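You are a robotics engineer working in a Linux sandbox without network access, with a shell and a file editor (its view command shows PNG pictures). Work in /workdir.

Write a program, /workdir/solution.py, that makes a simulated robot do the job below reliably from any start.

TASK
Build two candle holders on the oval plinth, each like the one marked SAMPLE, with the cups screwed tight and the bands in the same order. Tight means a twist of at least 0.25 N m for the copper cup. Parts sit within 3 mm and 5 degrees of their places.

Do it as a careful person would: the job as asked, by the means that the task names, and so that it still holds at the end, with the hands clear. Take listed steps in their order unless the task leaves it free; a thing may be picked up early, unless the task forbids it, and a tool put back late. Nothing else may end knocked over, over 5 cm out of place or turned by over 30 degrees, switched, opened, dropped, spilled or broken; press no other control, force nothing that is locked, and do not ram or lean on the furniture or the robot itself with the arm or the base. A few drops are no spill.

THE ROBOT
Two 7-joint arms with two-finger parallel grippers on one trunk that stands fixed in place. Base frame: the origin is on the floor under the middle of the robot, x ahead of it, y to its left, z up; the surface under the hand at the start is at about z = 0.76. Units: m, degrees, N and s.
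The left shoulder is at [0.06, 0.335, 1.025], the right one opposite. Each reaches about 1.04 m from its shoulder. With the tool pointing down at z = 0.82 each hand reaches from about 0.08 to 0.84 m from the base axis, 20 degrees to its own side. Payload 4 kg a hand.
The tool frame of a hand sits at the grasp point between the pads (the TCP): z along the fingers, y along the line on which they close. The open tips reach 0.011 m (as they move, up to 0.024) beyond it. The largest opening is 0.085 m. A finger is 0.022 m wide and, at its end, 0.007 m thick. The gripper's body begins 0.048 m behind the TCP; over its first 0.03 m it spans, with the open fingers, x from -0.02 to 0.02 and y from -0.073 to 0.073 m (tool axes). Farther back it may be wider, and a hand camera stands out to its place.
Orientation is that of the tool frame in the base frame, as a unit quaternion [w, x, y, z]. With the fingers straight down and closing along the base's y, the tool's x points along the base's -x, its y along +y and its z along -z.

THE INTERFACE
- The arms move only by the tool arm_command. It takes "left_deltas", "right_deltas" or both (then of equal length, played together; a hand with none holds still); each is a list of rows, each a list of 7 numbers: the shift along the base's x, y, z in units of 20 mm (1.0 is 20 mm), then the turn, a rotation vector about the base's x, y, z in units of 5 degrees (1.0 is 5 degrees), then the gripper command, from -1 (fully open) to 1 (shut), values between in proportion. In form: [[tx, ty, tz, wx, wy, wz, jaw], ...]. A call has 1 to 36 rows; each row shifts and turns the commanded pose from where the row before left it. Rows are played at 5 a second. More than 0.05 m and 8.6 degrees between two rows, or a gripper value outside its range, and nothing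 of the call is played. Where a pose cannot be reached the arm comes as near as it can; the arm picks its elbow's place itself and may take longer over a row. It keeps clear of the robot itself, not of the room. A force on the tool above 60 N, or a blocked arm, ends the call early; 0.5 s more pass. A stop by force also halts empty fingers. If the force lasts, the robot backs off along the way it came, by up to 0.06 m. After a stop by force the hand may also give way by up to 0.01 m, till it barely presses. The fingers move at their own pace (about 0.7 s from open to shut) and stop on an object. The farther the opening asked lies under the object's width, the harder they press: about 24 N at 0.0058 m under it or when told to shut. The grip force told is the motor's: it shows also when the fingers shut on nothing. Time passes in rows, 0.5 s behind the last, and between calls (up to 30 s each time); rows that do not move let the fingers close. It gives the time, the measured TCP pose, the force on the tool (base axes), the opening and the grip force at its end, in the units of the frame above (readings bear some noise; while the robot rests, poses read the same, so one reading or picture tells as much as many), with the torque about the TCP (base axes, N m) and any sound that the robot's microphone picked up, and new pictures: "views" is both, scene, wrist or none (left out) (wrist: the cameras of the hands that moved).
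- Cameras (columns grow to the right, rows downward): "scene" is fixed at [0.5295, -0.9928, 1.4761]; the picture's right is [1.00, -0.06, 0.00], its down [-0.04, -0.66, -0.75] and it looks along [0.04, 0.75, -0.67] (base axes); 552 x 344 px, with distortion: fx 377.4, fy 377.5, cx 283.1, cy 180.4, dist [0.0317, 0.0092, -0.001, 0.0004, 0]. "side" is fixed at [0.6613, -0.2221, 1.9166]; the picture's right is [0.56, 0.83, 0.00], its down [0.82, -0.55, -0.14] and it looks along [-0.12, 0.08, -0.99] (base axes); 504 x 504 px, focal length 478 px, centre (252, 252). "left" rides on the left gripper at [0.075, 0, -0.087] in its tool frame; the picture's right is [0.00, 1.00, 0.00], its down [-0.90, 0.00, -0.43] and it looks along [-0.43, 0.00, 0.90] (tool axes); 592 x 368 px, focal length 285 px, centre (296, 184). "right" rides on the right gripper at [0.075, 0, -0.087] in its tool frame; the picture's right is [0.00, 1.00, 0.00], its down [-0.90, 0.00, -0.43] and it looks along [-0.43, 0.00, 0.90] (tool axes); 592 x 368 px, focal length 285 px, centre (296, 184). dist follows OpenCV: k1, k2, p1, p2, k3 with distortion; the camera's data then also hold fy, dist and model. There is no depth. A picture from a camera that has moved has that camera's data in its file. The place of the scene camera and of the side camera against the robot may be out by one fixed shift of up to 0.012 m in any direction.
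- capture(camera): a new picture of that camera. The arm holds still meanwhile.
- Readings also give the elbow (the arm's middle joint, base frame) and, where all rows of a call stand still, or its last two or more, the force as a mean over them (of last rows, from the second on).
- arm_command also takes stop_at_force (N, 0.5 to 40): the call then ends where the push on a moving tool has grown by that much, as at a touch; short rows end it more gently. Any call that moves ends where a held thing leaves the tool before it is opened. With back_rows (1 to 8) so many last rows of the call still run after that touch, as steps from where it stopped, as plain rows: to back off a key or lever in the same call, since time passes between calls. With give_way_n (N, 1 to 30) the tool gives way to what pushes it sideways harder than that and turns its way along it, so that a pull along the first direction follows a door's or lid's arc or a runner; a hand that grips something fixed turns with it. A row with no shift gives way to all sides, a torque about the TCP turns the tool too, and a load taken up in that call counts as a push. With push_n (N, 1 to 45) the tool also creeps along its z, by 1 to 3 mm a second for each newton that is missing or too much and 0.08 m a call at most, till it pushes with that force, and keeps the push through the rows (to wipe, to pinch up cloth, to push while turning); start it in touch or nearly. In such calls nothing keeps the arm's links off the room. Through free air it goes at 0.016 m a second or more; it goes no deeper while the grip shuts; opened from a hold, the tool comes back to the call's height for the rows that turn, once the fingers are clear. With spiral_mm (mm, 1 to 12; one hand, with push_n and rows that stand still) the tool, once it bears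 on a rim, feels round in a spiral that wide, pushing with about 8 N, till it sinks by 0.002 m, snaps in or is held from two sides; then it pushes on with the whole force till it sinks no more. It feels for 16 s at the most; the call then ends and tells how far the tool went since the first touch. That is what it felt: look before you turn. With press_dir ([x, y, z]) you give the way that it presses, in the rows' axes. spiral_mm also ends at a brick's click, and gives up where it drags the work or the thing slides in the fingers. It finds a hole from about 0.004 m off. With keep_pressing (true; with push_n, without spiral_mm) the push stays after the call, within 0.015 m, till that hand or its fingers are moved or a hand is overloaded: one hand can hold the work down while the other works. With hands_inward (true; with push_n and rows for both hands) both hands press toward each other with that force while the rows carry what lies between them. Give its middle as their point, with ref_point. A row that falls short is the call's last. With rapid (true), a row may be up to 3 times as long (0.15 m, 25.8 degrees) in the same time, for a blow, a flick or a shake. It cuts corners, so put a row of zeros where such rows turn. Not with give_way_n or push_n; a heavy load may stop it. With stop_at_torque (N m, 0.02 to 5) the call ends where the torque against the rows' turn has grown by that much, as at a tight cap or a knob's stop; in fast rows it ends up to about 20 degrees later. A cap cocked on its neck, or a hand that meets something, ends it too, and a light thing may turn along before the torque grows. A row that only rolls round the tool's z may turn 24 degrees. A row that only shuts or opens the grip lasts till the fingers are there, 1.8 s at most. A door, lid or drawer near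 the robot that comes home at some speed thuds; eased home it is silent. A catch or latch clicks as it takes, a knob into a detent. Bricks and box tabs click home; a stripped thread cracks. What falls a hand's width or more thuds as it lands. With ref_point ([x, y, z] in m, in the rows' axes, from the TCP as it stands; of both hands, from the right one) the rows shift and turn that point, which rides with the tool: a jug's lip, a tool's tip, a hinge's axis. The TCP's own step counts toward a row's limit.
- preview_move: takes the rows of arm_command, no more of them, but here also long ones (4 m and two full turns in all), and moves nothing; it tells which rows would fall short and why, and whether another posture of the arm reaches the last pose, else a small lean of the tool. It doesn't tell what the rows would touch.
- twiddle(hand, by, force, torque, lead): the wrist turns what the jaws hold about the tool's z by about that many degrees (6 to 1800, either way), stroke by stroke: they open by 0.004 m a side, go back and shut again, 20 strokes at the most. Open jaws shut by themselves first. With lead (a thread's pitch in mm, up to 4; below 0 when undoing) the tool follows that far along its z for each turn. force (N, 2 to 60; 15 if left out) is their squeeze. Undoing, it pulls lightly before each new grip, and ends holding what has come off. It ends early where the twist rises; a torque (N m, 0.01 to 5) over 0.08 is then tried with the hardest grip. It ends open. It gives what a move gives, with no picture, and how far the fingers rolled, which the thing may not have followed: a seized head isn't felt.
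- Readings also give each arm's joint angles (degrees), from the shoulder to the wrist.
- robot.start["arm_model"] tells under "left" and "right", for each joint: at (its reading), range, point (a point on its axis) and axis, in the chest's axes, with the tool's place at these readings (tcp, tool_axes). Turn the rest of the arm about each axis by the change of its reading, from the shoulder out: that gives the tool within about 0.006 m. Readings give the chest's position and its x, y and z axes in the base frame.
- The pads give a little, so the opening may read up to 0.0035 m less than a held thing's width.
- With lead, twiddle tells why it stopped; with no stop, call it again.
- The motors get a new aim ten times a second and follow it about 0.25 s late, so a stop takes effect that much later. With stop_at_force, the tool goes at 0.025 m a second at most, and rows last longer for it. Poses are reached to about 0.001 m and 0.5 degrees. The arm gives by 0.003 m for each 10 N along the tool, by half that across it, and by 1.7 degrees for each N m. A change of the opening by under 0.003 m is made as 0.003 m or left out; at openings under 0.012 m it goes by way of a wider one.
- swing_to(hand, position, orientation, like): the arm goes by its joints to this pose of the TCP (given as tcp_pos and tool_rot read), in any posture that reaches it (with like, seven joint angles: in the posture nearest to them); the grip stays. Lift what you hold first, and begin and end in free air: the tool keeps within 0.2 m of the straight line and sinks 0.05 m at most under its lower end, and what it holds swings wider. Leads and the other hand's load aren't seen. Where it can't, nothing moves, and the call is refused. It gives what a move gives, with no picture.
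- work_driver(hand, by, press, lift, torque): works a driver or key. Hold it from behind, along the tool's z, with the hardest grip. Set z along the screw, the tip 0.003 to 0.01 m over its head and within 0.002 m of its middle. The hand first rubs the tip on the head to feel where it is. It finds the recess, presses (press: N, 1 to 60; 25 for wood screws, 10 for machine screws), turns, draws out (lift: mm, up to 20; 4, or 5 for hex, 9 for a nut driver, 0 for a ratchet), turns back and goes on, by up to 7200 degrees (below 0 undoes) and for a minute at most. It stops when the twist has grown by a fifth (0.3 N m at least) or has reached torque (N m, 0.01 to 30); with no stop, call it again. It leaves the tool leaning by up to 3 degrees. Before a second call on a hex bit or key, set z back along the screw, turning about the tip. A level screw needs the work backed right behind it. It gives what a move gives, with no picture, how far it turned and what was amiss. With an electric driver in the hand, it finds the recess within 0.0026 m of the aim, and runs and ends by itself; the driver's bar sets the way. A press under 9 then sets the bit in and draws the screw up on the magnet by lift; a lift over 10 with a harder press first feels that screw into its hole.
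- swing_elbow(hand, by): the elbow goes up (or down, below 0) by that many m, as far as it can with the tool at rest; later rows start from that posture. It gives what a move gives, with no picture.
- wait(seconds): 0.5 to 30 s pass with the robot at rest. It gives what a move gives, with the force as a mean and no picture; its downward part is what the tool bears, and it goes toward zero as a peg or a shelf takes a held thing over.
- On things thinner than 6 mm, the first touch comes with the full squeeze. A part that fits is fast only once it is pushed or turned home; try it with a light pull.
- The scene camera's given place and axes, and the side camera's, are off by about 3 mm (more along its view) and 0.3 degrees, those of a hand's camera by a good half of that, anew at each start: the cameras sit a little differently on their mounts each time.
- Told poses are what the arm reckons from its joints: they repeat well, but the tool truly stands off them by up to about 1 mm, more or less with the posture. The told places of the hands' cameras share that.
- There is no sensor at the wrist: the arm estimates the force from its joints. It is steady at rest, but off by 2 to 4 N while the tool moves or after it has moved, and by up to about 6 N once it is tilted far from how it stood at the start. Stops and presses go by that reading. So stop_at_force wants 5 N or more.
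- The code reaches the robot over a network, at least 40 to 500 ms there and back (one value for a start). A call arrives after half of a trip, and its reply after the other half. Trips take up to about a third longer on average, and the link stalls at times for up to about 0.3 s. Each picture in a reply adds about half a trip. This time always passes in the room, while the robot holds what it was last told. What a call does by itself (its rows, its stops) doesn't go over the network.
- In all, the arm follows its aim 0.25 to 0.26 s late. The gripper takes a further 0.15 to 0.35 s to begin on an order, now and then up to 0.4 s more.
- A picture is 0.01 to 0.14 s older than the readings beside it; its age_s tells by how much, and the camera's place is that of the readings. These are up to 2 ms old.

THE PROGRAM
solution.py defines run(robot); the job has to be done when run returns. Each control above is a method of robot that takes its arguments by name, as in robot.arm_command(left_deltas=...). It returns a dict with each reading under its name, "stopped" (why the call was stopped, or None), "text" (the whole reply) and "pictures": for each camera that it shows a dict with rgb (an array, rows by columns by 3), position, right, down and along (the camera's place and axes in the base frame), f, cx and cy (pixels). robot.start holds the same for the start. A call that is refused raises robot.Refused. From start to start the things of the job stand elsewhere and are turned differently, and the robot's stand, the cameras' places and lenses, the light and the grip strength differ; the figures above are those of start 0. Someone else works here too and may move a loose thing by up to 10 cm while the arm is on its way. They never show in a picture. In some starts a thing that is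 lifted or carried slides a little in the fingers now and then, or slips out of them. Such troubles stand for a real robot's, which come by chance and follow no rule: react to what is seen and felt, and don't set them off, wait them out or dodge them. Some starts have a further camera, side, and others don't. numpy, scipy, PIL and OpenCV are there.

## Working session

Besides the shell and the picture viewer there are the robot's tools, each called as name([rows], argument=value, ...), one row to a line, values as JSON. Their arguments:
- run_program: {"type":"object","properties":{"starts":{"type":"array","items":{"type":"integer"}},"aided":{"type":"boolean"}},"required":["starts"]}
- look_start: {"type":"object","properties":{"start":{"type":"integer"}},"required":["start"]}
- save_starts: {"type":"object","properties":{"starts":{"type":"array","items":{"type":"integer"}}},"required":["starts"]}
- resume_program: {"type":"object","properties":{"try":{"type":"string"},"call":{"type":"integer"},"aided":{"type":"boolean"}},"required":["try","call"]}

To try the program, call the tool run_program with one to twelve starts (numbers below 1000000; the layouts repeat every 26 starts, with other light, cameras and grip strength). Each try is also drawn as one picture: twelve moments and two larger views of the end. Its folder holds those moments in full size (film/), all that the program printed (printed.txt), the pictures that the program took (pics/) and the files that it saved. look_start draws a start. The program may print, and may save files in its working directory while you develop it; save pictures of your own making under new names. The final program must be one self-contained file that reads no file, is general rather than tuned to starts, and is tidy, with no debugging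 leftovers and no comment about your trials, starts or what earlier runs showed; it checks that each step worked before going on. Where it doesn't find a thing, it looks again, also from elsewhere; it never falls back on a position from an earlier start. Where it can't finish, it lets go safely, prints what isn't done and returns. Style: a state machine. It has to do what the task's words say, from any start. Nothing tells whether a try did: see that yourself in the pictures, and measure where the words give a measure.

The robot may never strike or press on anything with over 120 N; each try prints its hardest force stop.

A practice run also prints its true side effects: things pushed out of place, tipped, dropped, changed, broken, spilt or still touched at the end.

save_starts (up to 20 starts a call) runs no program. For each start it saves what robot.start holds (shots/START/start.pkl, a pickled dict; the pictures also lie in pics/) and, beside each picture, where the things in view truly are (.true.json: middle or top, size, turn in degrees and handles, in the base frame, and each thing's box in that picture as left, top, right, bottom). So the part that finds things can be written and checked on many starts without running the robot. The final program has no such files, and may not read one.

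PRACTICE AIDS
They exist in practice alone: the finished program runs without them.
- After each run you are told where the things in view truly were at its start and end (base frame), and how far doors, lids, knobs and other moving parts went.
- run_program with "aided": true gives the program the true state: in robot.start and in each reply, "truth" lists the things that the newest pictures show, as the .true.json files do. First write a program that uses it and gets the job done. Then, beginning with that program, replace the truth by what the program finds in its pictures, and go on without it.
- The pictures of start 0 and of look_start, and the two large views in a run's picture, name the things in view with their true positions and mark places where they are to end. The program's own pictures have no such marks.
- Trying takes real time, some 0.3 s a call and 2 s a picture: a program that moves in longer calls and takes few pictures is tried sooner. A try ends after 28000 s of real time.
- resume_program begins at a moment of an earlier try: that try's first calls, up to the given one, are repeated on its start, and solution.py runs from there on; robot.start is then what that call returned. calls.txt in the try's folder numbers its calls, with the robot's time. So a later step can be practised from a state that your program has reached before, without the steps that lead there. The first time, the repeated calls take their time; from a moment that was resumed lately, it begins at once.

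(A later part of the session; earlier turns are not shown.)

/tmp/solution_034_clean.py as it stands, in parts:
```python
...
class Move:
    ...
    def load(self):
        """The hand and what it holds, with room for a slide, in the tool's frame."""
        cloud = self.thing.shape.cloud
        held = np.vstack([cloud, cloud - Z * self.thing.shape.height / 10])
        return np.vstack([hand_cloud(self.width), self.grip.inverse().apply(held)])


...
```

run_program(starts=[4008,4023,4001,4002,4011,4014,4016,4019,4021,4022,4025,4029])

```text
start 4008: the program ran to its end; ended at 1270 s after 519 calls; force stops 0; side effects: none; picture: runs/034_start4008/film.png
truly, at the start (base frame, m): oval plinth middle [0.691, 0.033, 0.794], turned -179.0 degrees; domed foot middle [0.667, 0.33, 0.77], turned -10.0 degrees; crystal bead middle [0.55, 0.024, 0.771], turned -41.0 degrees; silver rhinestone band middle [0.735, 0.479, 0.769], turned -157.0 degrees; black rhinestone band middle [0.679, 0.152, 0.769], turned 75.0 degrees; pink rhinestone band middle [0.609, 0.443, 0.769], turned 69.0 degrees; silver rhinestone band middle [0.586, 0.324, 0.769], turned 176.0 degrees; pink flameless candle middle [0.584, 0.153, 0.788], turned -162.0 degrees; domed foot middle [0.768, -0.071, 0.77], turned 173.0 degrees; crystal bead middle [0.672, -0.313, 0.771], turned 56.0 degrees; silver rhinestone band middle [0.524, -0.149, 0.769], turned -91.0 degrees; black rhinestone band middle [0.664, -0.091, 0.769], turned 28.0 degrees; pink rhinestone band middle [0.516, -0.063, 0.769], turned -157.0 degrees; silver rhinestone band middle [0.581, -0.262, 0.769], turned -81.0 degrees; pink flameless candle middle [0.63, -0.186, 0.788], turned 175.0 degrees; copper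 cup middle [0.786, 0.306, 0.787], turned -134.0 degrees
truly, at the end (base frame, m): oval plinth middle [0.69, 0.034, 0.794], turned -179.0 degrees; domed foot middle [0.745, 0.034, 0.786], turned -79.0 degrees; crystal bead middle [0.746, 0.035, 0.807], turned -78.0 degrees; silver rhinestone band middle [0.745, 0.034, 0.863], turned -149.0 degrees; black rhinestone band middle [0.745, 0.034, 0.881], turned 20.0 degrees; pink rhinestone band middle [0.745, 0.034, 0.899], turned 90.0 degrees; silver rhinestone band middle [0.745, 0.035, 0.917], turned -147.0 degrees; pink flameless candle middle [0.746, 0.035, 0.943], turned -111.0 degrees; domed foot middle [0.635, 0.033, 0.786], turned 146.0 degrees; crystal bead middle [0.635, 0.033, 0.807], turned 92.0 degrees; silver rhinestone band middle [0.634, 0.033, 0.917], turned -119.0 degrees; black rhinestone band middle [0.634, 0.033, 0.881], turned 29.0 degrees; pink rhinestone band middle [0.634, 0.033, 0.899], turned -140.0 degrees; silver rhinestone band middle [0.634, 0.033, 0.863], turned -118.0 degrees; pink flameless candle middle [0.635, 0.033, 0.943], turned -121.0 degrees; copper cup middle [0.746, 0.034, 0.874], turned -88.0 degrees
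The sample's bands, from below: silver, black, pink, silver
The cup is tight after 1462 degrees, with a twist of 0.62 N m.
The cup is tight after 1466 degrees, with a twist of 0.59 N m.
Both holders are built.

start 4023: the program ran to its end; ended at 1230 s after 448 calls; force stops 0; side effects: none; picture: runs/034_start4023/film.png
truly, at the start (base frame, m): oval plinth middle [0.729, -0.03, 0.794], turned -94.0 degrees; domed foot middle [0.642, 0.174, 0.77], turned 142.0 degrees; crystal bead middle [0.609, -0.038, 0.771], turned 0.0 degrees; silver rhinestone band middle [0.541, 0.224, 0.769], turned 59.0 degrees; black rhinestone band middle [0.752, 0.12, 0.769], turned -90.0 degrees; pink rhinestone band middle [0.747, 0.23, 0.769], turned -145.0 degrees; silver rhinestone band middle [0.687, 0.344, 0.769], turned -155.0 degrees; pink flameless candle middle [0.585, 0.033, 0.788], turned -80.0 degrees; domed foot middle [0.66, -0.421, 0.77], turned -143.0 degrees; crystal bead middle [0.544, -0.341, 0.771], turned 45.0 degrees; silver rhinestone band middle [0.637, -0.293, 0.769], turned -166.0 degrees; black rhinestone band middle [0.567, -0.202, 0.769], turned -85.0 degrees; pink rhinestone band middle [0.728, -0.184, 0.769], turned -105.0 degrees; silver rhinestone band middle [0.754, -0.425, 0.769], turned -15.0 degrees; pink flameless candle middle [0.639, -0.191, 0.788], turned -102.0 degrees; copper cup middle [0.582, 0.362, 0.787], turned 81.0 degrees
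truly, at the end (base frame, m): oval plinth middle [0.73, -0.031, 0.794], turned -96.0 degrees; domed foot middle [0.735, 0.024, 0.786], turned 175.0 degrees; crystal bead middle [0.736, 0.025, 0.807], turned 7.0 degrees; silver rhinestone band middle [0.736, 0.025, 0.917], turned 84.0 degrees; black rhinestone band middle [0.735, 0.024, 0.881], turned -56.0 degrees; pink rhinestone band middle [0.736, 0.025, 0.899], turned -154.0 degrees; silver rhinestone band middle [0.736, 0.025, 0.863], turned 150.0 degrees; pink flameless candle middle [0.736, 0.025, 0.943], turned -26.0 degrees; domed foot middle [0.724, -0.086, 0.786], turned -79.0 degrees; silver rhinestone band middle [0.724, -0.087, 0.917], turned -101.0 degrees; black rhinestone band middle [0.725, -0.087, 0.881], turned -19.0 degrees; pink rhinestone band middle [0.725, -0.086, 0.899], turned -129.0 degrees; silver rhinestone band middle [0.725, -0.087, 0.863], turned 8.0 degrees; pink flameless candle middle [0.724, -0.086, 0.943], turned -127.0 degrees; copper cup middle [0.736, 0.025, 0.874], turned 90.0 degrees; copper cup middle [0.725, -0.087, 0.874], turned -109.0 degrees
The sample's bands, from below: silver, black, pink, silver
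The cup is tight after 1483 degrees, with a twist of 0.58 N m.
The cup is tight after 1470 degrees, with a twist of 0.67 N m.
Both holders are built.

start 4001: the program ran to its end; ended at 1179 s after 473 calls; force stops 0; side effects: none; picture: runs/034_start4001/film.png
truly, at the start (base frame, m): oval plinth middle [0.665, -0.045, 0.794], turned -95.0 degrees; domed foot middle [0.521, 0.024, 0.77], turned -1.0 degrees; crystal bead middle [0.618, 0.091, 0.771], turned 173.0 degrees; silver rhinestone band middle [0.608, 0.182, 0.769], turned -87.0 degrees; black rhinestone band middle [0.513, -0.067, 0.769], turned 144.0 degrees; pink rhinestone band middle [0.514, 0.185, 0.769], turned -90.0 degrees; silver rhinestone band middle [0.516, 0.288, 0.769], turned -143.0 degrees; pink flameless candle middle [0.679, 0.192, 0.788], turned -28.0 degrees; domed foot middle [0.492, -0.175, 0.77], turned -34.0 degrees; crystal bead middle [0.608, -0.224, 0.771], turned -125.0 degrees; silver rhinestone band middle [0.621, -0.407, 0.769], turned -108.0 degrees; black rhinestone band middle [0.715, -0.404, 0.769], turned -68.0 degrees; pink rhinestone band middle [0.689, -0.207, 0.769], turned -95.0 degrees; silver rhinestone band middle [0.515, -0.284, 0.769], turned -180.0 degrees; pink flameless candle middle [0.588, -0.324, 0.788], turned -81.0 degrees; copper cup middle [0.621, 0.317, 0.787], turned -89.0 degrees
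truly, at the end (base frame, m): oval plinth middle [0.666, -0.045, 0.794], turned -96.0 degrees; domed foot middle [0.671, 0.01, 0.786], turned -62.0 degrees; crystal bead middle [0.672, 0.01, 0.807], turned 172.0 degrees; silver rhinestone band middle [0.671, 0.01, 0.917], turned -102.0 degrees; black rhinestone band middle [0.671, 0.011, 0.881], turned 118.0 degrees; pink rhinestone band middle [0.671, 0.01, 0.899], turned -107.0 degrees; silver rhinestone band middle [0.671, 0.01, 0.863], turned -37.0 degrees; pink flameless candle middle [0.671, 0.01, 0.943], turned -42.0 degrees; domed foot middle [0.661, -0.1, 0.786], turned -28.0 degrees; crystal bead middle [0.66, -0.101, 0.807], turned -122.0 degrees; silver rhinestone band middle [0.66, -0.101, 0.863], turned -87.0 degrees; black rhinestone band middle [0.661, -0.101, 0.881], turned -97.0 degrees; pink rhinestone band middle [0.66, -0.101, 0.899], turned -56.0 degrees; silver rhinestone band middle [0.66, -0.101, 0.917], turned -158.0 degrees; pink flameless candle middle [0.66, -0.101, 0.943], turned -120.0 degrees; copper cup middle [0.66, -0.101, 0.874], turned 141.0 degrees
The sample's bands, from below: silver, black, pink, silver
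The cup is tight after 1531 degrees, with a twist of 0.36 N m.
The cup is tight after 1525 degrees, with a twist of 0.36 N m.
pick: the fingers met something beside the black band
Both holders are built.

start 4002: the program ran to its end; ended at 1261 s after 422 calls; force stops 0; side effects: none; picture: runs/034_start4002/film.png
truly, at the start (base frame, m): oval plinth middle [0.64, -0.045, 0.794], turned -90.0 degrees; domed foot middle [0.572, 0.181, 0.77], turned 84.0 degrees; crystal bead middle [0.696, 0.111, 0.771], turned 154.0 degrees; silver rhinestone band middle [0.574, 0.321, 0.769], turned 101.0 degrees; black rhinestone band middle [0.694, 0.229, 0.769], turned -167.0 degrees; pink rhinestone band middle [0.506, 0.094, 0.769], turned 102.0 degrees; silver rhinestone band middle [0.627, 0.418, 0.769], turned 127.0 degrees; pink flameless candle middle [0.502, 0.238, 0.788], turned 9.0 degrees; domed foot middle [0.617, -0.309, 0.77], turned -54.0 degrees; crystal bead middle [0.623, -0.215, 0.771], turned 151.0 degrees; silver rhinestone band middle [0.697, -0.192, 0.769], turned -179.0 degrees; black rhinestone band middle [0.477, -0.132, 0.769], turned -66.0 degrees; pink rhinestone band middle [0.524, -0.339, 0.769], turned 96.0 degrees; silver rhinestone band middle [0.537, -0.429, 0.769], turned 16.0 degrees; pink flameless candle middle [0.692, -0.444, 0.788], turned -77.0 degrees; copper cup middle [0.529, -0.01, 0.787], turned -177.0 degrees
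truly, at the end (base frame, m): oval plinth middle [0.64, -0.045, 0.794], turned -90.0 degrees; domed foot middle [0.639, 0.011, 0.786], turned 71.0 degrees; crystal bead middle [0.639, 0.01, 0.807], turned 112.0 degrees; silver rhinestone band middle [0.64, 0.011, 0.917], turned 10.0 degrees; black rhinestone band middle [0.64, 0.01, 0.881], turned -161.0 degrees; pink rhinestone band middle [0.64, 0.011, 0.899], turned 117.0 degrees; silver rhinestone band middle [0.639, 0.011, 0.863], turned 37.0 degrees; pink flameless candle middle [0.639, 0.01, 0.943], turned -4.0 degrees; domed foot middle [0.64, -0.101, 0.786], turned -23.0 degrees; crystal bead middle [0.639, -0.101, 0.807], turned 161.0 degrees; silver rhinestone band middle [0.64, -0.101, 0.917], turned -150.0 degrees; black rhinestone band middle [0.64, -0.101, 0.881], turned -28.0 degrees; pink rhinestone band middle [0.64, -0.1, 0.899], turned 116.0 degrees; silver rhinestone band middle [0.639, -0.101, 0.863], turned 71.0 degrees; pink flameless candle middle [0.64, -0.101, 0.943], turned -39.0 degrees; copper cup middle [0.639, 0.011, 0.874], turned 27.0 degrees
The sample's bands, from below: silver, black, pink, silver
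The bead is not where it was.
A bead is found at [0.658 0.162 0.771], tilted by 0 degrees.
The cup is tight after 1469 degrees, with a twist of 0.71 N m.
The cup is tight after 1473 degrees, with a twist of 0.69 N m.
Both holders are built.

start 4011: the program ran to its end; ended at 1051 s after 373 calls; force stops 0; side effects: none; picture: runs/034_start4011/film.png
truly, at the start (base frame, m): oval plinth middle [0.677, -0.141, 0.794], turned -91.0 degrees; domed foot middle [0.514, 0.036, 0.77], turned -77.0 degrees; crystal bead middle [0.517, 0.295, 0.771], turned 100.0 degrees; silver rhinestone band middle [0.579, 0.167, 0.769], turned -113.0 degrees; black rhinestone band middle [0.613, 0.047, 0.769], turned 61.0 degrees; pink rhinestone band middle [0.485, 0.126, 0.769], turned -107.0 degrees; silver rhinestone band middle [0.599, 0.345, 0.769], turned -45.0 degrees; pink flameless candle middle [0.472, -0.212, 0.788], turned -93.0 degrees; domed foot middle [0.579, -0.323, 0.77], turned 4.0 degrees; crystal bead middle [0.48, -0.301, 0.771], turned -78.0 degrees; silver rhinestone band middle [0.668, -0.52, 0.769], turned -147.0 degrees; black rhinestone band middle [0.565, -0.185, 0.769], turned -3.0 degrees; pink rhinestone band middle [0.689, -0.312, 0.769], turned 64.0 degrees; silver rhinestone band middle [0.477, -0.425, 0.769], turned 171.0 degrees; pink flameless candle middle [0.573, -0.055, 0.788], turned 30.0 degrees; copper cup middle [0.707, 0.157, 0.787], turned -166.0 degrees
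truly, at the end (base frame, m): oval plinth middle [0.678, -0.141, 0.794], turned -91.0 degrees; domed foot middle [0.678, -0.086, 0.786], turned -100.0 degrees; crystal bead middle [0.678, -0.086, 0.807], turned -8.0 degrees; silver rhinestone band middle [0.679, -0.085, 0.917], turned -135.0 degrees; black rhinestone band middle [0.679, -0.086, 0.881], turned 55.0 degrees; pink rhinestone band middle [0.679, -0.085, 0.899], turned -86.0 degrees; silver rhinestone band middle [0.678, -0.085, 0.863], turned -140.0 degrees; pink flameless candle middle [0.677, -0.198, 0.943], turned -81.0 degrees; domed foot middle [0.676, -0.197, 0.786], turned 47.0 degrees; crystal bead middle [0.677, -0.196, 0.807], turned -47.0 degrees; silver rhinestone band middle [0.677, -0.197, 0.863], turned -102.0 degrees; black rhinestone band middle [0.677, -0.197, 0.881], turned -20.0 degrees; pink rhinestone band middle [0.678, -0.197, 0.899], turned 73.0 degrees; silver rhinestone band middle [0.676, -0.197, 0.917], turned -177.0 degrees; pink flameless candle middle [0.679, -0.086, 0.943], turned -24.0 degrees; copper cup middle [0.678, -0.085, 0.874], turned 90.0 degrees
The sample's bands, from below: silver, black, pink, silver
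The cup is tight after 1472 degrees, with a twist of 0.67 N m.
The cup is tight after 1478 degrees, with a twist of 0.69 N m.
Both holders are built.

start 4014: the program ran to its end; ended at 1285 s after 437 calls; force stops 0; side effects: none; picture: runs/034_start4014/film.png
truly, at the start (base frame, m): oval plinth middle [0.701, -0.13, 0.794], turned -79.0 degrees; domed foot middle [0.612, 0.111, 0.77], turned -33.0 degrees; crystal bead middle [0.702, 0.262, 0.771], turned -92.0 degrees; silver rhinestone band middle [0.587, 0.213, 0.769], turned -65.0 degrees; black rhinestone band middle [0.546, -0.037, 0.769], turned -4.0 degrees; pink rhinestone band middle [0.591, 0.337, 0.769], turned -126.0 degrees; silver rhinestone band middle [0.731, 0.084, 0.769], turned 170.0 degrees; pink flameless candle middle [0.623, 0.019, 0.788], turned 91.0 degrees; domed foot middle [0.571, -0.293, 0.77], turned -101.0 degrees; crystal bead middle [0.567, -0.374, 0.771], turned 70.0 degrees; silver rhinestone band middle [0.69, -0.509, 0.769], turned -90.0 degrees; black rhinestone band middle [0.754, -0.308, 0.769], turned 72.0 degrees; pink rhinestone band middle [0.559, -0.166, 0.769], turned 66.0 degrees; silver rhinestone band middle [0.554, -0.508, 0.769], turned 126.0 degrees; pink flameless candle middle [0.675, -0.286, 0.788], turned -130.0 degrees; copper cup middle [0.727, 0.196, 0.787], turned 1.0 degrees
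truly, at the end (base frame, m): oval plinth middle [0.703, -0.129, 0.794], turned -80.0 degrees; domed foot middle [0.693, -0.073, 0.786], turned -55.0 degrees; crystal bead middle [0.693, -0.074, 0.807], turned -52.0 degrees; silver rhinestone band middle [0.693, -0.074, 0.863], turned -49.0 degrees; black rhinestone band middle [0.694, -0.074, 0.881], turned 3.0 degrees; pink rhinestone band middle [0.693, -0.074, 0.899], turned 140.0 degrees; silver rhinestone band middle [0.693, -0.074, 0.917], turned 159.0 degrees; pink flameless candle middle [0.693, -0.074, 0.943], turned 83.0 degrees; domed foot middle [0.713, -0.183, 0.786], turned -120.0 degrees; silver rhinestone band middle [0.713, -0.184, 0.917], turned -46.0 degrees; black rhinestone band middle [0.713, -0.184, 0.881], turned 85.0 degrees; pink rhinestone band middle [0.713, -0.184, 0.899], turned 125.0 degrees; silver rhinestone band middle [0.713, -0.184, 0.863], turned -111.0 degrees; pink flameless candle middle [0.711, -0.183, 0.943], turned -94.0 degrees; copper cup middle [0.693, -0.074, 0.874], turned -172.0 degrees; copper cup middle [0.712, -0.184, 0.874], turned 73.0 degrees
A cup is found at [ 0.739 -0.414  0.787], tilted by 93 degrees.
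The sample's bands, from below: silver, black, pink, silver
The cup is tight after 1480 degrees, with a twist of 0.71 N m.
pick: the fingers met something beside the silver band
The cup is tight after 1463 degrees, with a twist of 0.53 N m.
Both holders are built.

start 4016: the program ran to its end; ended at 1156 s after 428 calls; force stops 0; side effects: none; picture: runs/034_start4016/film.png
truly, at the start (base frame, m): oval plinth middle [0.661, -0.045, 0.794], turned 81.0 degrees; domed foot middle [0.611, 0.252, 0.77], turned -74.0 degrees; crystal bead middle [0.532, 0.176, 0.771], turned -90.0 degrees; silver rhinestone band middle [0.524, 0.34, 0.769], turned -1.0 degrees; black rhinestone band middle [0.701, 0.239, 0.769], turned 168.0 degrees; pink rhinestone band middle [0.511, 0.25, 0.769], turned -92.0 degrees; silver rhinestone band middle [0.53, 0.422, 0.769], turned 13.0 degrees; pink flameless candle middle [0.639, 0.117, 0.788], turned -123.0 degrees; domed foot middle [0.487, -0.253, 0.77], turned 174.0 degrees; crystal bead middle [0.527, -0.058, 0.771], turned 39.0 degrees; silver rhinestone band middle [0.537, -0.379, 0.769], turned 59.0 degrees; black rhinestone band middle [0.533, -0.147, 0.769], turned 51.0 degrees; pink rhinestone band middle [0.51, 0.065, 0.769], turned -167.0 degrees; silver rhinestone band middle [0.676, -0.359, 0.769], turned 135.0 degrees; pink flameless candle middle [0.614, -0.243, 0.788], turned -29.0 degrees; copper cup middle [0.714, 0.357, 0.787], turned 9.0 degrees
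truly, at the end (base frame, m): oval plinth middle [0.66, -0.045, 0.794], turned 82.0 degrees; domed foot middle [0.668, 0.01, 0.786], turned -42.0 degrees; crystal bead middle [0.668, 0.01, 0.807], turned -118.0 degrees; silver rhinestone band middle [0.668, 0.01, 0.917], turned 48.0 degrees; black rhinestone band middle [0.668, 0.011, 0.881], turned 171.0 degrees; pink rhinestone band middle [0.668, 0.011, 0.899], turned -108.0 degrees; silver rhinestone band middle [0.668, 0.01, 0.863], turned -84.0 degrees; pink flameless candle middle [0.667, 0.01, 0.943], turned -153.0 degrees; domed foot middle [0.653, -0.099, 0.786], turned -165.0 degrees; crystal bead middle [0.653, -0.1, 0.807], turned 29.0 degrees; silver rhinestone band middle [0.652, -0.101, 0.863], turned 80.0 degrees; black rhinestone band middle [0.652, -0.1, 0.881], turned 13.0 degrees; pink rhinestone band middle [0.652, -0.1, 0.899], turned 168.0 degrees; silver rhinestone band middle [0.652, -0.1, 0.917], turned 148.0 degrees; pink flameless candle middle [0.651, -0.1, 0.943], turned -68.0 degrees; copper cup middle [0.652, -0.1, 0.874], turned 66.0 degrees
The sample's bands, from below: silver, black, pink, silver
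The cup is tight after 1470 degrees, with a twist of 0.65 N m.
The silver band is not where it was.
The cup is tight after 1457 degrees, with a twist of 0.53 N m.
Both holders are built.

start 4019: the program ran to its end; ended at 1117 s after 413 calls; force stops 0; side effects: none; picture: runs/034_start4019/film.png
truly, at the start (base frame, m): oval plinth middle [0.717, -0.144, 0.794], turned -94.0 degrees; domed foot middle [0.647, 0.062, 0.77], turned -32.0 degrees; crystal bead middle [0.559, 0.116, 0.771], turned 20.0 degrees; silver rhinestone band middle [0.55, -0.093, 0.769], turned 39.0 degrees; black rhinestone band middle [0.735, 0.019, 0.769], turned -87.0 degrees; pink rhinestone band middle [0.567, 0.311, 0.769], turned -148.0 degrees; silver rhinestone band middle [0.717, 0.296, 0.769], turned -101.0 degrees; pink flameless candle middle [0.764, 0.11, 0.788], turned -117.0 degrees; domed foot middle [0.695, -0.53, 0.77], turned -92.0 degrees; crystal bead middle [0.665, -0.283, 0.771], turned -80.0 degrees; silver rhinestone band middle [0.635, -0.394, 0.769], turned 148.0 degrees; black rhinestone band middle [0.75, -0.297, 0.769], turned 95.0 degrees; pink rhinestone band middle [0.583, -0.213, 0.769], turned -150.0 degrees; silver rhinestone band middle [0.616, -0.487, 0.769], turned -1.0 degrees; pink flameless candle middle [0.541, -0.38, 0.788], turned -58.0 degrees; copper cup middle [0.662, 0.194, 0.787], turned 67.0 degrees
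truly, at the end (base frame, m): oval plinth middle [0.716, -0.145, 0.794], turned -96.0 degrees; domed foot middle [0.722, -0.09, 0.786], turned -44.0 degrees; crystal bead middle [0.722, -0.089, 0.807], turned -6.0 degrees; silver rhinestone band middle [0.722, -0.089, 0.917], turned 89.0 degrees; black rhinestone band middle [0.722, -0.089, 0.881], turned -53.0 degrees; pink rhinestone band middle [0.722, -0.089, 0.899], turned -171.0 degrees; silver rhinestone band middle [0.722, -0.089, 0.863], turned -44.0 degrees; pink flameless candle middle [0.721, -0.089, 0.943], turned -130.0 degrees; domed foot middle [0.711, -0.2, 0.786], turned -68.0 degrees; crystal bead middle [0.71, -0.201, 0.807], turned -53.0 degrees; silver rhinestone band middle [0.71, -0.2, 0.917], turned 115.0 degrees; black rhinestone band middle [0.711, -0.201, 0.881], turned 64.0 degrees; pink rhinestone band middle [0.71, -0.2, 0.899], turned -92.0 degrees; silver rhinestone band middle [0.71, -0.201, 0.863], turned -20.0 degrees; pink flameless candle middle [0.71, -0.2, 0.943], turned -77.0 degrees; copper cup middle [0.711, -0.2, 0.874], turned 122.0 degrees
The sample's bands, from below: silver, black, pink, silver
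The cup is tight after 1472 degrees, with a twist of 0.53 N m.
The cup is tight after 1472 degrees, with a twist of 0.67 N m.
Both holders are built.

start 4021: the program ran to its end; ended at 1102 s after 426 calls; force stops 0; side effects: none; picture: runs/034_start4021/film.png
truly, at the start (base frame, m): oval plinth middle [0.72, -0.143, 0.794], turned -90.0 degrees; domed foot middle [0.656, 0.089, 0.77], turned 25.0 degrees; crystal bead middle [0.609, -0.205, 0.771], turned -67.0 degrees; silver rhinestone band middle [0.563, 0.092, 0.769], turned -27.0 degrees; black rhinestone band middle [0.759, 0.095, 0.769], turned -80.0 degrees; pink rhinestone band middle [0.566, 0.234, 0.769], turned -168.0 degrees; silver rhinestone band middle [0.593, 0.331, 0.769], turned 132.0 degrees; pink flameless candle middle [0.612, -0.041, 0.788], turned -117.0 degrees; domed foot middle [0.539, -0.436, 0.77], turned -9.0 degrees; crystal bead middle [0.618, -0.143, 0.771], turned 87.0 degrees; silver rhinestone band middle [0.662, -0.538, 0.769], turned 52.0 degrees; black rhinestone band middle [0.66, -0.335, 0.769], turned 168.0 degrees; pink rhinestone band middle [0.741, -0.302, 0.769], turned -92.0 degrees; silver rhinestone band middle [0.566, -0.345, 0.769], turned 43.0 degrees; pink flameless candle middle [0.549, -0.131, 0.788], turned 54.0 degrees; copper cup middle [0.703, 0.194, 0.787], turned 176.0 degrees
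truly, at the end (base frame, m): oval plinth middle [0.719, -0.144, 0.794], turned -90.0 degrees; domed foot middle [0.719, -0.089, 0.786], turned 13.0 degrees; crystal bead middle [0.719, -0.199, 0.807], turned -26.0 degrees; silver rhinestone band middle [0.719, -0.089, 0.917], turned -53.0 degrees; black rhinestone band middle [0.718, -0.088, 0.881], turned -67.0 degrees; pink rhinestone band middle [0.719, -0.088, 0.899], turned 167.0 degrees; silver rhinestone band middle [0.719, -0.088, 0.863], turned 159.0 degrees; pink flameless candle middle [0.719, -0.089, 0.943], turned -141.0 degrees; domed foot middle [0.719, -0.199, 0.786], turned 63.0 degrees; crystal bead middle [0.719, -0.088, 0.807], turned 33.0 degrees; silver rhinestone band middle [0.718, -0.2, 0.863], turned 141.0 degrees; black rhinestone band middle [0.718, -0.2, 0.881], turned 136.0 degrees; pink rhinestone band middle [0.719, -0.2, 0.899], turned -127.0 degrees; silver rhinestone band middle [0.718, -0.2, 0.917], turned -5.0 degrees; pink flameless candle middle [0.718, -0.201, 0.943], turned 96.0 degrees; copper cup middle [0.719, -0.088, 0.874], turned -72.0 degrees
The sample's bands, from below: silver, black, pink, silver
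The bead is not where it was.
The cup is tight after 1471 degrees, with a twist of 0.67 N m.
The cup is tight after 1465 degrees, with a twist of 0.60 N m.
Both holders are built.

start 4022: the program ran to its end; ended at 1440 s after 480 calls; force stops 0; side effects: none; picture: runs/034_start4022/film.png
truly, at the start (base frame, m): oval plinth middle [0.699, -0.062, 0.794], turned -94.0 degrees; domed foot middle [0.587, 0.011, 0.77], turned -47.0 degrees; crystal bead middle [0.589, 0.226, 0.771], turned 136.0 degrees; silver rhinestone band middle [0.66, 0.26, 0.769], turned -89.0 degrees; black rhinestone band middle [0.748, 0.278, 0.769], turned 46.0 degrees; pink rhinestone band middle [0.562, 0.402, 0.769], turned 169.0 degrees; silver rhinestone band middle [0.695, 0.402, 0.769], turned 41.0 degrees; pink flameless candle middle [0.614, 0.138, 0.788], turned -44.0 degrees; domed foot middle [0.553, -0.266, 0.77], turned -98.0 degrees; crystal bead middle [0.563, -0.071, 0.771], turned 27.0 degrees; silver rhinestone band middle [0.761, -0.375, 0.769], turned -57.0 degrees; black rhinestone band middle [0.568, -0.177, 0.769], turned -142.0 degrees; pink rhinestone band middle [0.752, -0.21, 0.769], turned -90.0 degrees; silver rhinestone band middle [0.544, -0.388, 0.769], turned -155.0 degrees; pink flameless candle middle [0.627, -0.399, 0.788], turned -141.0 degrees; copper cup middle [0.724, 0.135, 0.787], turned 79.0 degrees
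truly, at the end (base frame, m): oval plinth middle [0.7, -0.063, 0.794], turned -95.0 degrees; domed foot middle [0.705, -0.008, 0.786], turned -79.0 degrees; crystal bead middle [0.704, -0.007, 0.807], turned 61.0 degrees; silver rhinestone band middle [0.704, -0.007, 0.917], turned -147.0 degrees; black rhinestone band middle [0.704, -0.007, 0.881], turned 19.0 degrees; pink rhinestone band middle [0.705, -0.007, 0.899], turned -174.0 degrees; silver rhinestone band middle [0.704, -0.006, 0.863], turned 29.0 degrees; pink flameless candle middle [0.704, -0.007, 0.943], turned -31.0 degrees; domed foot middle [0.695, -0.118, 0.786], turned -95.0 degrees; crystal bead middle [0.694, -0.117, 0.807], turned 18.0 degrees; silver rhinestone band middle [0.695, -0.119, 0.917], turned -38.0 degrees; black rhinestone band middle [0.695, -0.119, 0.881], turned 162.0 degrees; pink rhinestone band middle [0.695, -0.119, 0.899], turned -152.0 degrees; silver rhinestone band middle [0.695, -0.119, 0.863], turned 59.0 degrees; pink flameless candle middle [0.695, -0.119, 0.943], turned -78.0 degrees; copper cup middle [0.704, -0.007, 0.874], turned -151.0 degrees
The sample's bands, from below: silver, black, pink, silver
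The cup is tight after 1478 degrees, with a twist of 0.64 N m.
The cup is tight after 1467 degrees, with a twist of 0.59 N m.
Both holders are built.

start 4025: the program ran to its end; ended at 1077 s after 376 calls; force stops 0; side effects: none; picture: runs/034_start4025/film.png
truly, at the start (base frame, m): oval plinth middle [0.61, -0.115, 0.794], turned -92.0 degrees; domed foot middle [0.621, 0.17, 0.77], turned 20.0 degrees; crystal bead middle [0.509, -0.018, 0.771], turned -36.0 degrees; silver rhinestone band middle [0.6, 0.367, 0.769], turned -144.0 degrees; black rhinestone band middle [0.618, 0.033, 0.769], turned -91.0 degrees; pink rhinestone band middle [0.502, 0.14, 0.769], turned -154.0 degrees; silver rhinestone band middle [0.489, 0.357, 0.769], turned -141.0 degrees; pink flameless candle middle [0.494, -0.107, 0.788], turned 25.0 degrees; domed foot middle [0.637, -0.323, 0.77], turned 79.0 degrees; crystal bead middle [0.541, -0.271, 0.771], turned 36.0 degrees; silver rhinestone band middle [0.455, -0.386, 0.769], turned -76.0 degrees; black rhinestone band middle [0.553, -0.491, 0.769], turned 69.0 degrees; pink rhinestone band middle [0.505, -0.184, 0.769], turned 0.0 degrees; silver rhinestone band middle [0.458, -0.475, 0.769], turned -9.0 degrees; pink flameless candle middle [0.469, -0.279, 0.788], turned 73.0 degrees; copper cup middle [0.55, 0.248, 0.787], turned -175.0 degrees
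truly, at the end (base frame, m): oval plinth middle [0.612, -0.114, 0.794], turned -91.0 degrees; domed foot middle [0.613, -0.059, 0.786], turned 15.0 degrees; crystal bead middle [0.614, -0.058, 0.807], turned -41.0 degrees; silver rhinestone band middle [0.613, -0.059, 0.863], turned 122.0 degrees; black rhinestone band middle [0.613, -0.058, 0.881], turned 160.0 degrees; pink rhinestone band middle [0.613, -0.059, 0.899], turned -171.0 degrees; silver rhinestone band middle [0.613, -0.058, 0.917], turned 95.0 degrees; pink flameless candle middle [0.613, -0.059, 0.943], turned -8.0 degrees; domed foot middle [0.61, -0.171, 0.786], turned 139.0 degrees; crystal bead middle [0.61, -0.17, 0.807], turned 120.0 degrees; silver rhinestone band middle [0.61, -0.171, 0.917], turned -44.0 degrees; black rhinestone band middle [0.611, -0.171, 0.881], turned 177.0 degrees; pink rhinestone band middle [0.61, -0.171, 0.899], turned -27.0 degrees; silver rhinestone band middle [0.611, -0.171, 0.863], turned 10.0 degrees; pink flameless candle middle [0.611, -0.17, 0.943], turned 73.0 degrees; copper cup middle [0.611, -0.17, 0.874], turned -82.0 degrees
The sample's bands, from below: silver, black, pink, silver
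The cup is tight after 1469 degrees, with a twist of 0.64 N m.
The cup is tight after 1471 degrees, with a twist of 0.49 N m.
Both holders are built.

start 4029: the program ran to its end; ended at 1179 s after 398 calls; force stops 0; side effects: none; picture: runs/034_start4029/film.png
truly, at the start (base frame, m): oval plinth middle [0.571, -0.187, 0.794], turned -89.0 degrees; domed foot middle [0.579, 0.212, 0.77], turned -175.0 degrees; crystal bead middle [0.497, 0.226, 0.771], turned -134.0 degrees; silver rhinestone band middle [0.461, 0.139, 0.769], turned -179.0 degrees; black rhinestone band middle [0.462, -0.203, 0.769], turned -86.0 degrees; pink rhinestone band middle [0.518, 0.03, 0.769], turned -94.0 degrees; silver rhinestone band middle [0.623, 0.13, 0.769], turned 172.0 degrees; pink flameless candle middle [0.486, -0.038, 0.788], turned -83.0 degrees; domed foot middle [0.492, -0.469, 0.77], turned -96.0 degrees; crystal bead middle [0.482, -0.281, 0.771], turned 166.0 degrees; silver rhinestone band middle [0.62, -0.577, 0.769], turned -141.0 degrees; black rhinestone band middle [0.516, -0.357, 0.769], turned -66.0 degrees; pink rhinestone band middle [0.518, -0.566, 0.769], turned 88.0 degrees; silver rhinestone band middle [0.435, -0.579, 0.769], turned 104.0 degrees; pink flameless candle middle [0.559, -0.491, 0.788], turned -3.0 degrees; copper cup middle [0.644, -0.008, 0.787], turned 149.0 degrees
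truly, at the end (base frame, m): oval plinth middle [0.572, -0.186, 0.794], turned -90.0 degrees; domed foot middle [0.571, -0.13, 0.786], turned 97.0 degrees; crystal bead middle [0.57, -0.13, 0.807], turned -24.0 degrees; silver rhinestone band middle [0.571, -0.13, 0.863], turned 174.0 degrees; black rhinestone band middle [0.571, -0.13, 0.881], turned 174.0 degrees; pink rhinestone band middle [0.571, -0.129, 0.899], turned -116.0 degrees; silver rhinestone band middle [0.572, -0.13, 0.917], turned 149.0 degrees; pink flameless candle middle [0.572, -0.129, 0.943], turned -92.0 degrees; domed foot middle [0.572, -0.241, 0.786], turned -70.0 degrees; crystal bead middle [0.572, -0.241, 0.807], turned -170.0 degrees; silver rhinestone band middle [0.572, -0.241, 0.917], turned -99.0 degrees; black rhinestone band middle [0.572, -0.242, 0.881], turned -57.0 degrees; pink rhinestone band middle [0.572, -0.242, 0.899], turned 98.0 degrees; silver rhinestone band middle [0.573, -0.242, 0.863], turned 111.0 degrees; pink flameless candle middle [0.573, -0.241, 0.943], turned 23.0 degrees; copper cup middle [0.571, -0.13, 0.874], turned -80.0 degrees
The sample's bands, from below: silver, black, pink, silver
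The bead is not where it was.
A bead is found at [0.451 0.277 0.771], tilted by 0 degrees.
The cup is tight after 1470 degrees, with a twist of 0.65 N m.
The cup is tight after 1474 degrees, with a twist of 0.62 N m.
Both holders are built.
```

```bash
cd /workdir && cmp solution.py runs/034_start4029/solution.py && cmp solution.py /tmp/solution_034_clean.py && echo "solution.py is the file that ran in 034"; grep -c "DEV ONLY\|open(\|pickle\|truth" solution.py
python3 - <<'E'
import json,glob
for run in ('034_start4001','034_start4014'):
    fs=sorted(glob.glob(f'runs/{run}/pics/*.json'))
    rows=[(f.split('/')[-1][:-5],json.load(open(f))['position']) for f in fs]
    for i,(n,p) in enumerate(rows):
        if int(n[:3])>60 and abs(p[2]-1.15)<0.004 and abs(rows[i-1][1][2]-1.15)>0.004:
            print(run,[(m,[round(v,3) for v in q]) for m,q in rows[i-1:i+6]])
E
```

```text
solution.py is the file that ran in 034
0
034_start4001 [('425_right', [0.788, -0.405, 0.916]), ('435_left', [0.59, 0.2, 1.151]), ('436_left', [0.59, 0.42, 1.151]), ('439_right', [0.589, -0.0, 1.15]), ('440_right', [0.591, -0.222, 1.149]), ('441_right', [0.589, -0.451, 1.149]), ('443_right', [0.738, -0.288, 0.917])]
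034_start4014 [('204_right', [0.598, -0.484, 0.935]), ('214_left', [0.589, 0.199, 1.151]), ('215_left', [0.589, 0.421, 1.151]), ('219_right', [0.591, -0.0, 1.149]), ('220_right', [0.591, -0.221, 1.15]), ('221_right', [0.591, -0.449, 1.15]), ('223_right', [0.555, -0.61, 0.936])]
```

View /workdir/runs/034_start4001/film.png

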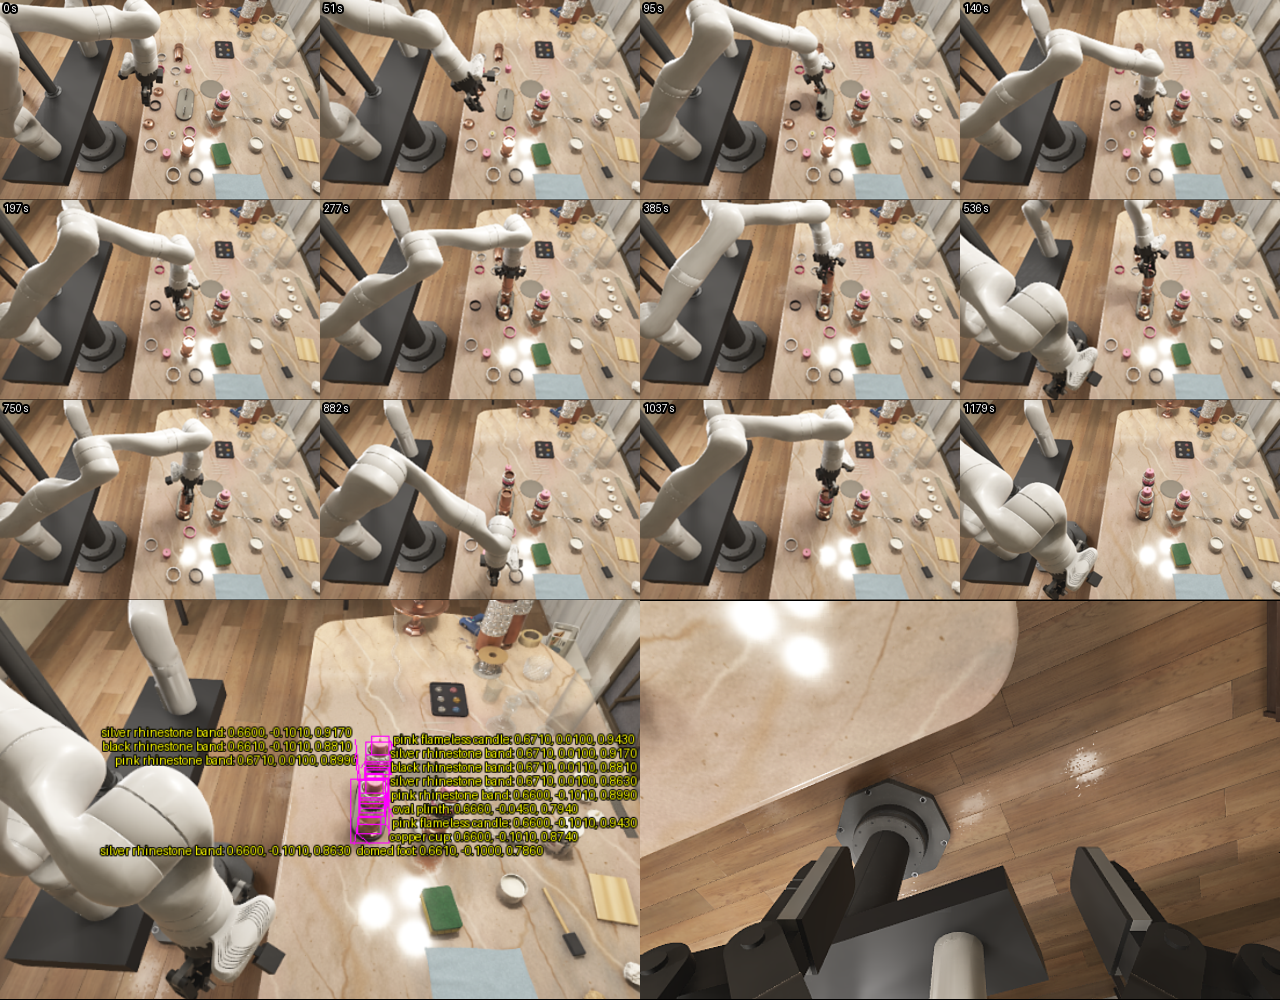

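```bash
cd /workdir && cmp solution.py /tmp/solution_034_clean.py && echo same && python3 -m py_compile solution.py && wc -l solution.py && grep -nE "open\(|pickle|truth|imwrite|np\.save|np\.load" solution.py; for d in runs/034_*; do echo "== $d"; cat $d/printed.txt | tail -n 25; done
```

```text
same
1826 solution.py
== runs/034_start4001
The sample's bands, from below: silver, black, pink, silver
The cup is tight after 1531 degrees, with a twist of 0.36 N m.
The cup is tight after 1525 degrees, with a twist of 0.36 N m.
pick: the fingers met something beside the black band
Both holders are built.
== runs/034_start4002
The sample's bands, from below: silver, black, pink, silver
The bead is not where it was.
A bead is found at [0.658 0.162 0.771], tilted by 0 degrees.
The cup is tight after 1469 degrees, with a twist of 0.71 N m.
The cup is tight after 1473 degrees, with a twist of 0.69 N m.
Both holders are built.
== runs/034_start4008
The sample's bands, from below: silver, black, pink, silver
The cup is tight after 1462 degrees, with a twist of 0.62 N m.
The cup is tight after 1466 degrees, with a twist of 0.59 N m.
Both holders are built.
== runs/034_start4011
The sample's bands, from below: silver, black, pink, silver
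The cup is tight after 1472 degrees, with a twist of 0.67 N m.
The cup is tight after 1478 degrees, with a twist of 0.69 N m.
Both holders are built.
== runs/034_start4014
A cup is found at [ 0.739 -0.414  0.787], tilted by 93 degrees.
The sample's bands, from below: silver, black, pink, silver
The cup is tight after 1480 degrees, with a twist of 0.71 N m.
pick: the fingers met something beside the silver band
The cup is tight after 1463 degrees, with a twist of 0.53 N m.
Both holders are built.
== runs/034_start4016
The sample's bands, from below: silver, black, pink, silver
The cup is tight after 1470 degrees, with a twist of 0.65 N m.
The silver band is not where it was.
The cup is tight after 1457 degrees, with a twist of 0.53 N m.
Both holders are built.
== runs/034_start4019
The sample's bands, from below: silver, black, pink, silver
The cup is tight after 1472 degrees, with a twist of 0.53 N m.
The cup is tight after 1472 degrees, with a twist of 0.67 N m.
Both holders are built.
== runs/034_start4021
The sample's bands, from below: silver, black, pink, silver
The bead is not where it was.
The cup is tight after 1471 degrees, with a twist of 0.67 N m.
The cup is tight after 1465 degrees, with a twist of 0.60 N m.
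Both holders are built.
== runs/034_start4022
The sample's bands, from below: silver, black, pink, silver
The cup is tight after 1478 degrees, with a twist of 0.64 N m.
The cup is tight after 1467 degrees, with a twist of 0.59 N m.
Both holders are built.
== runs/034_start4023
The sample's bands, from below: silver, black, pink, silver
The cup is tight after 1483 degrees, with a twist of 0.58 N m.
The cup is tight after 1470 degrees, with a twist of 0.67 N m.
Both holders are built.
== runs/034_start4025
The sample's bands, from below: silver, black, pink, silver
The cup is tight after 1469 degrees, with a twist of 0.64 N m.
The cup is tight after 1471 degrees, with a twist of 0.49 N m.
Both holders are built.
== runs/034_start4029
The sample's bands, from below: silver, black, pink, silver
The bead is not where it was.
A bead is found at [0.451 0.277 0.771], tilted by 0 degrees.
The cup is tight after 1470 degrees, with a twist of 0.65 N m.
The cup is tight after 1474 degrees, with a twist of 0.62 N m.
Both holders are built.
```

```bash
cd /workdir && python3 - <<'E'
from PIL import Image
rows=[["runs/034_start4001/pics/%s_right.png"%n for n in (425,441,443)],["runs/034_start4014/pics/%s_right.png"%n for n in (204,221,223)]]
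W,H=592,368
im=Image.new("RGB",(3*W,2*H))
for r,row in enumerate(rows):
    for c,p in enumerate(row):
        im.paste(Image.open(p).convert("RGB"),(c*W,r*H))
im.save("/tmp/touch_check.png")
E
```

```text
(no output)
```

View /tmp/touch_check.png

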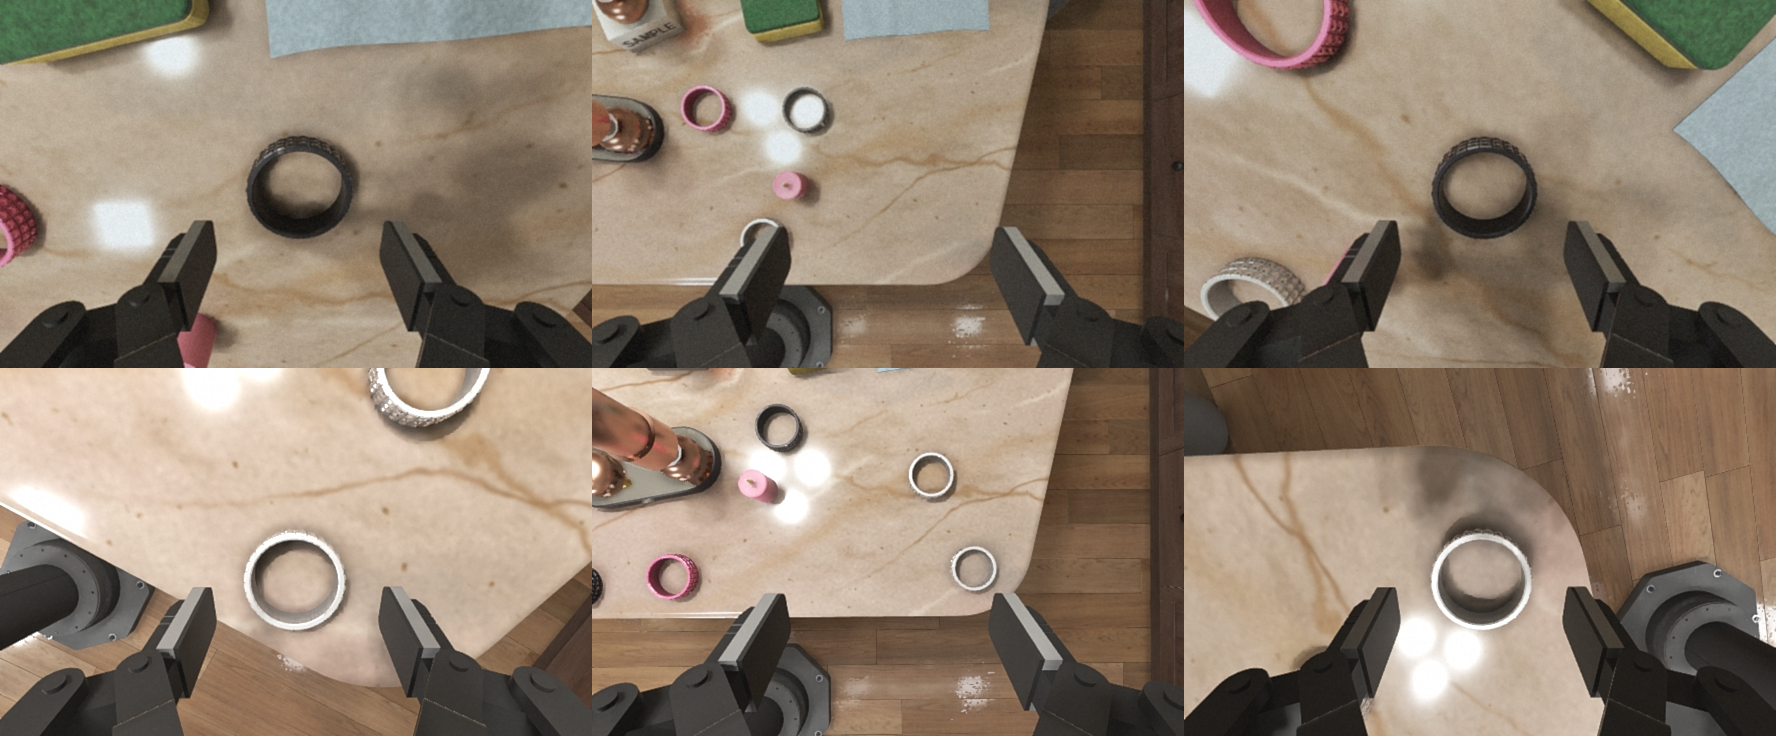

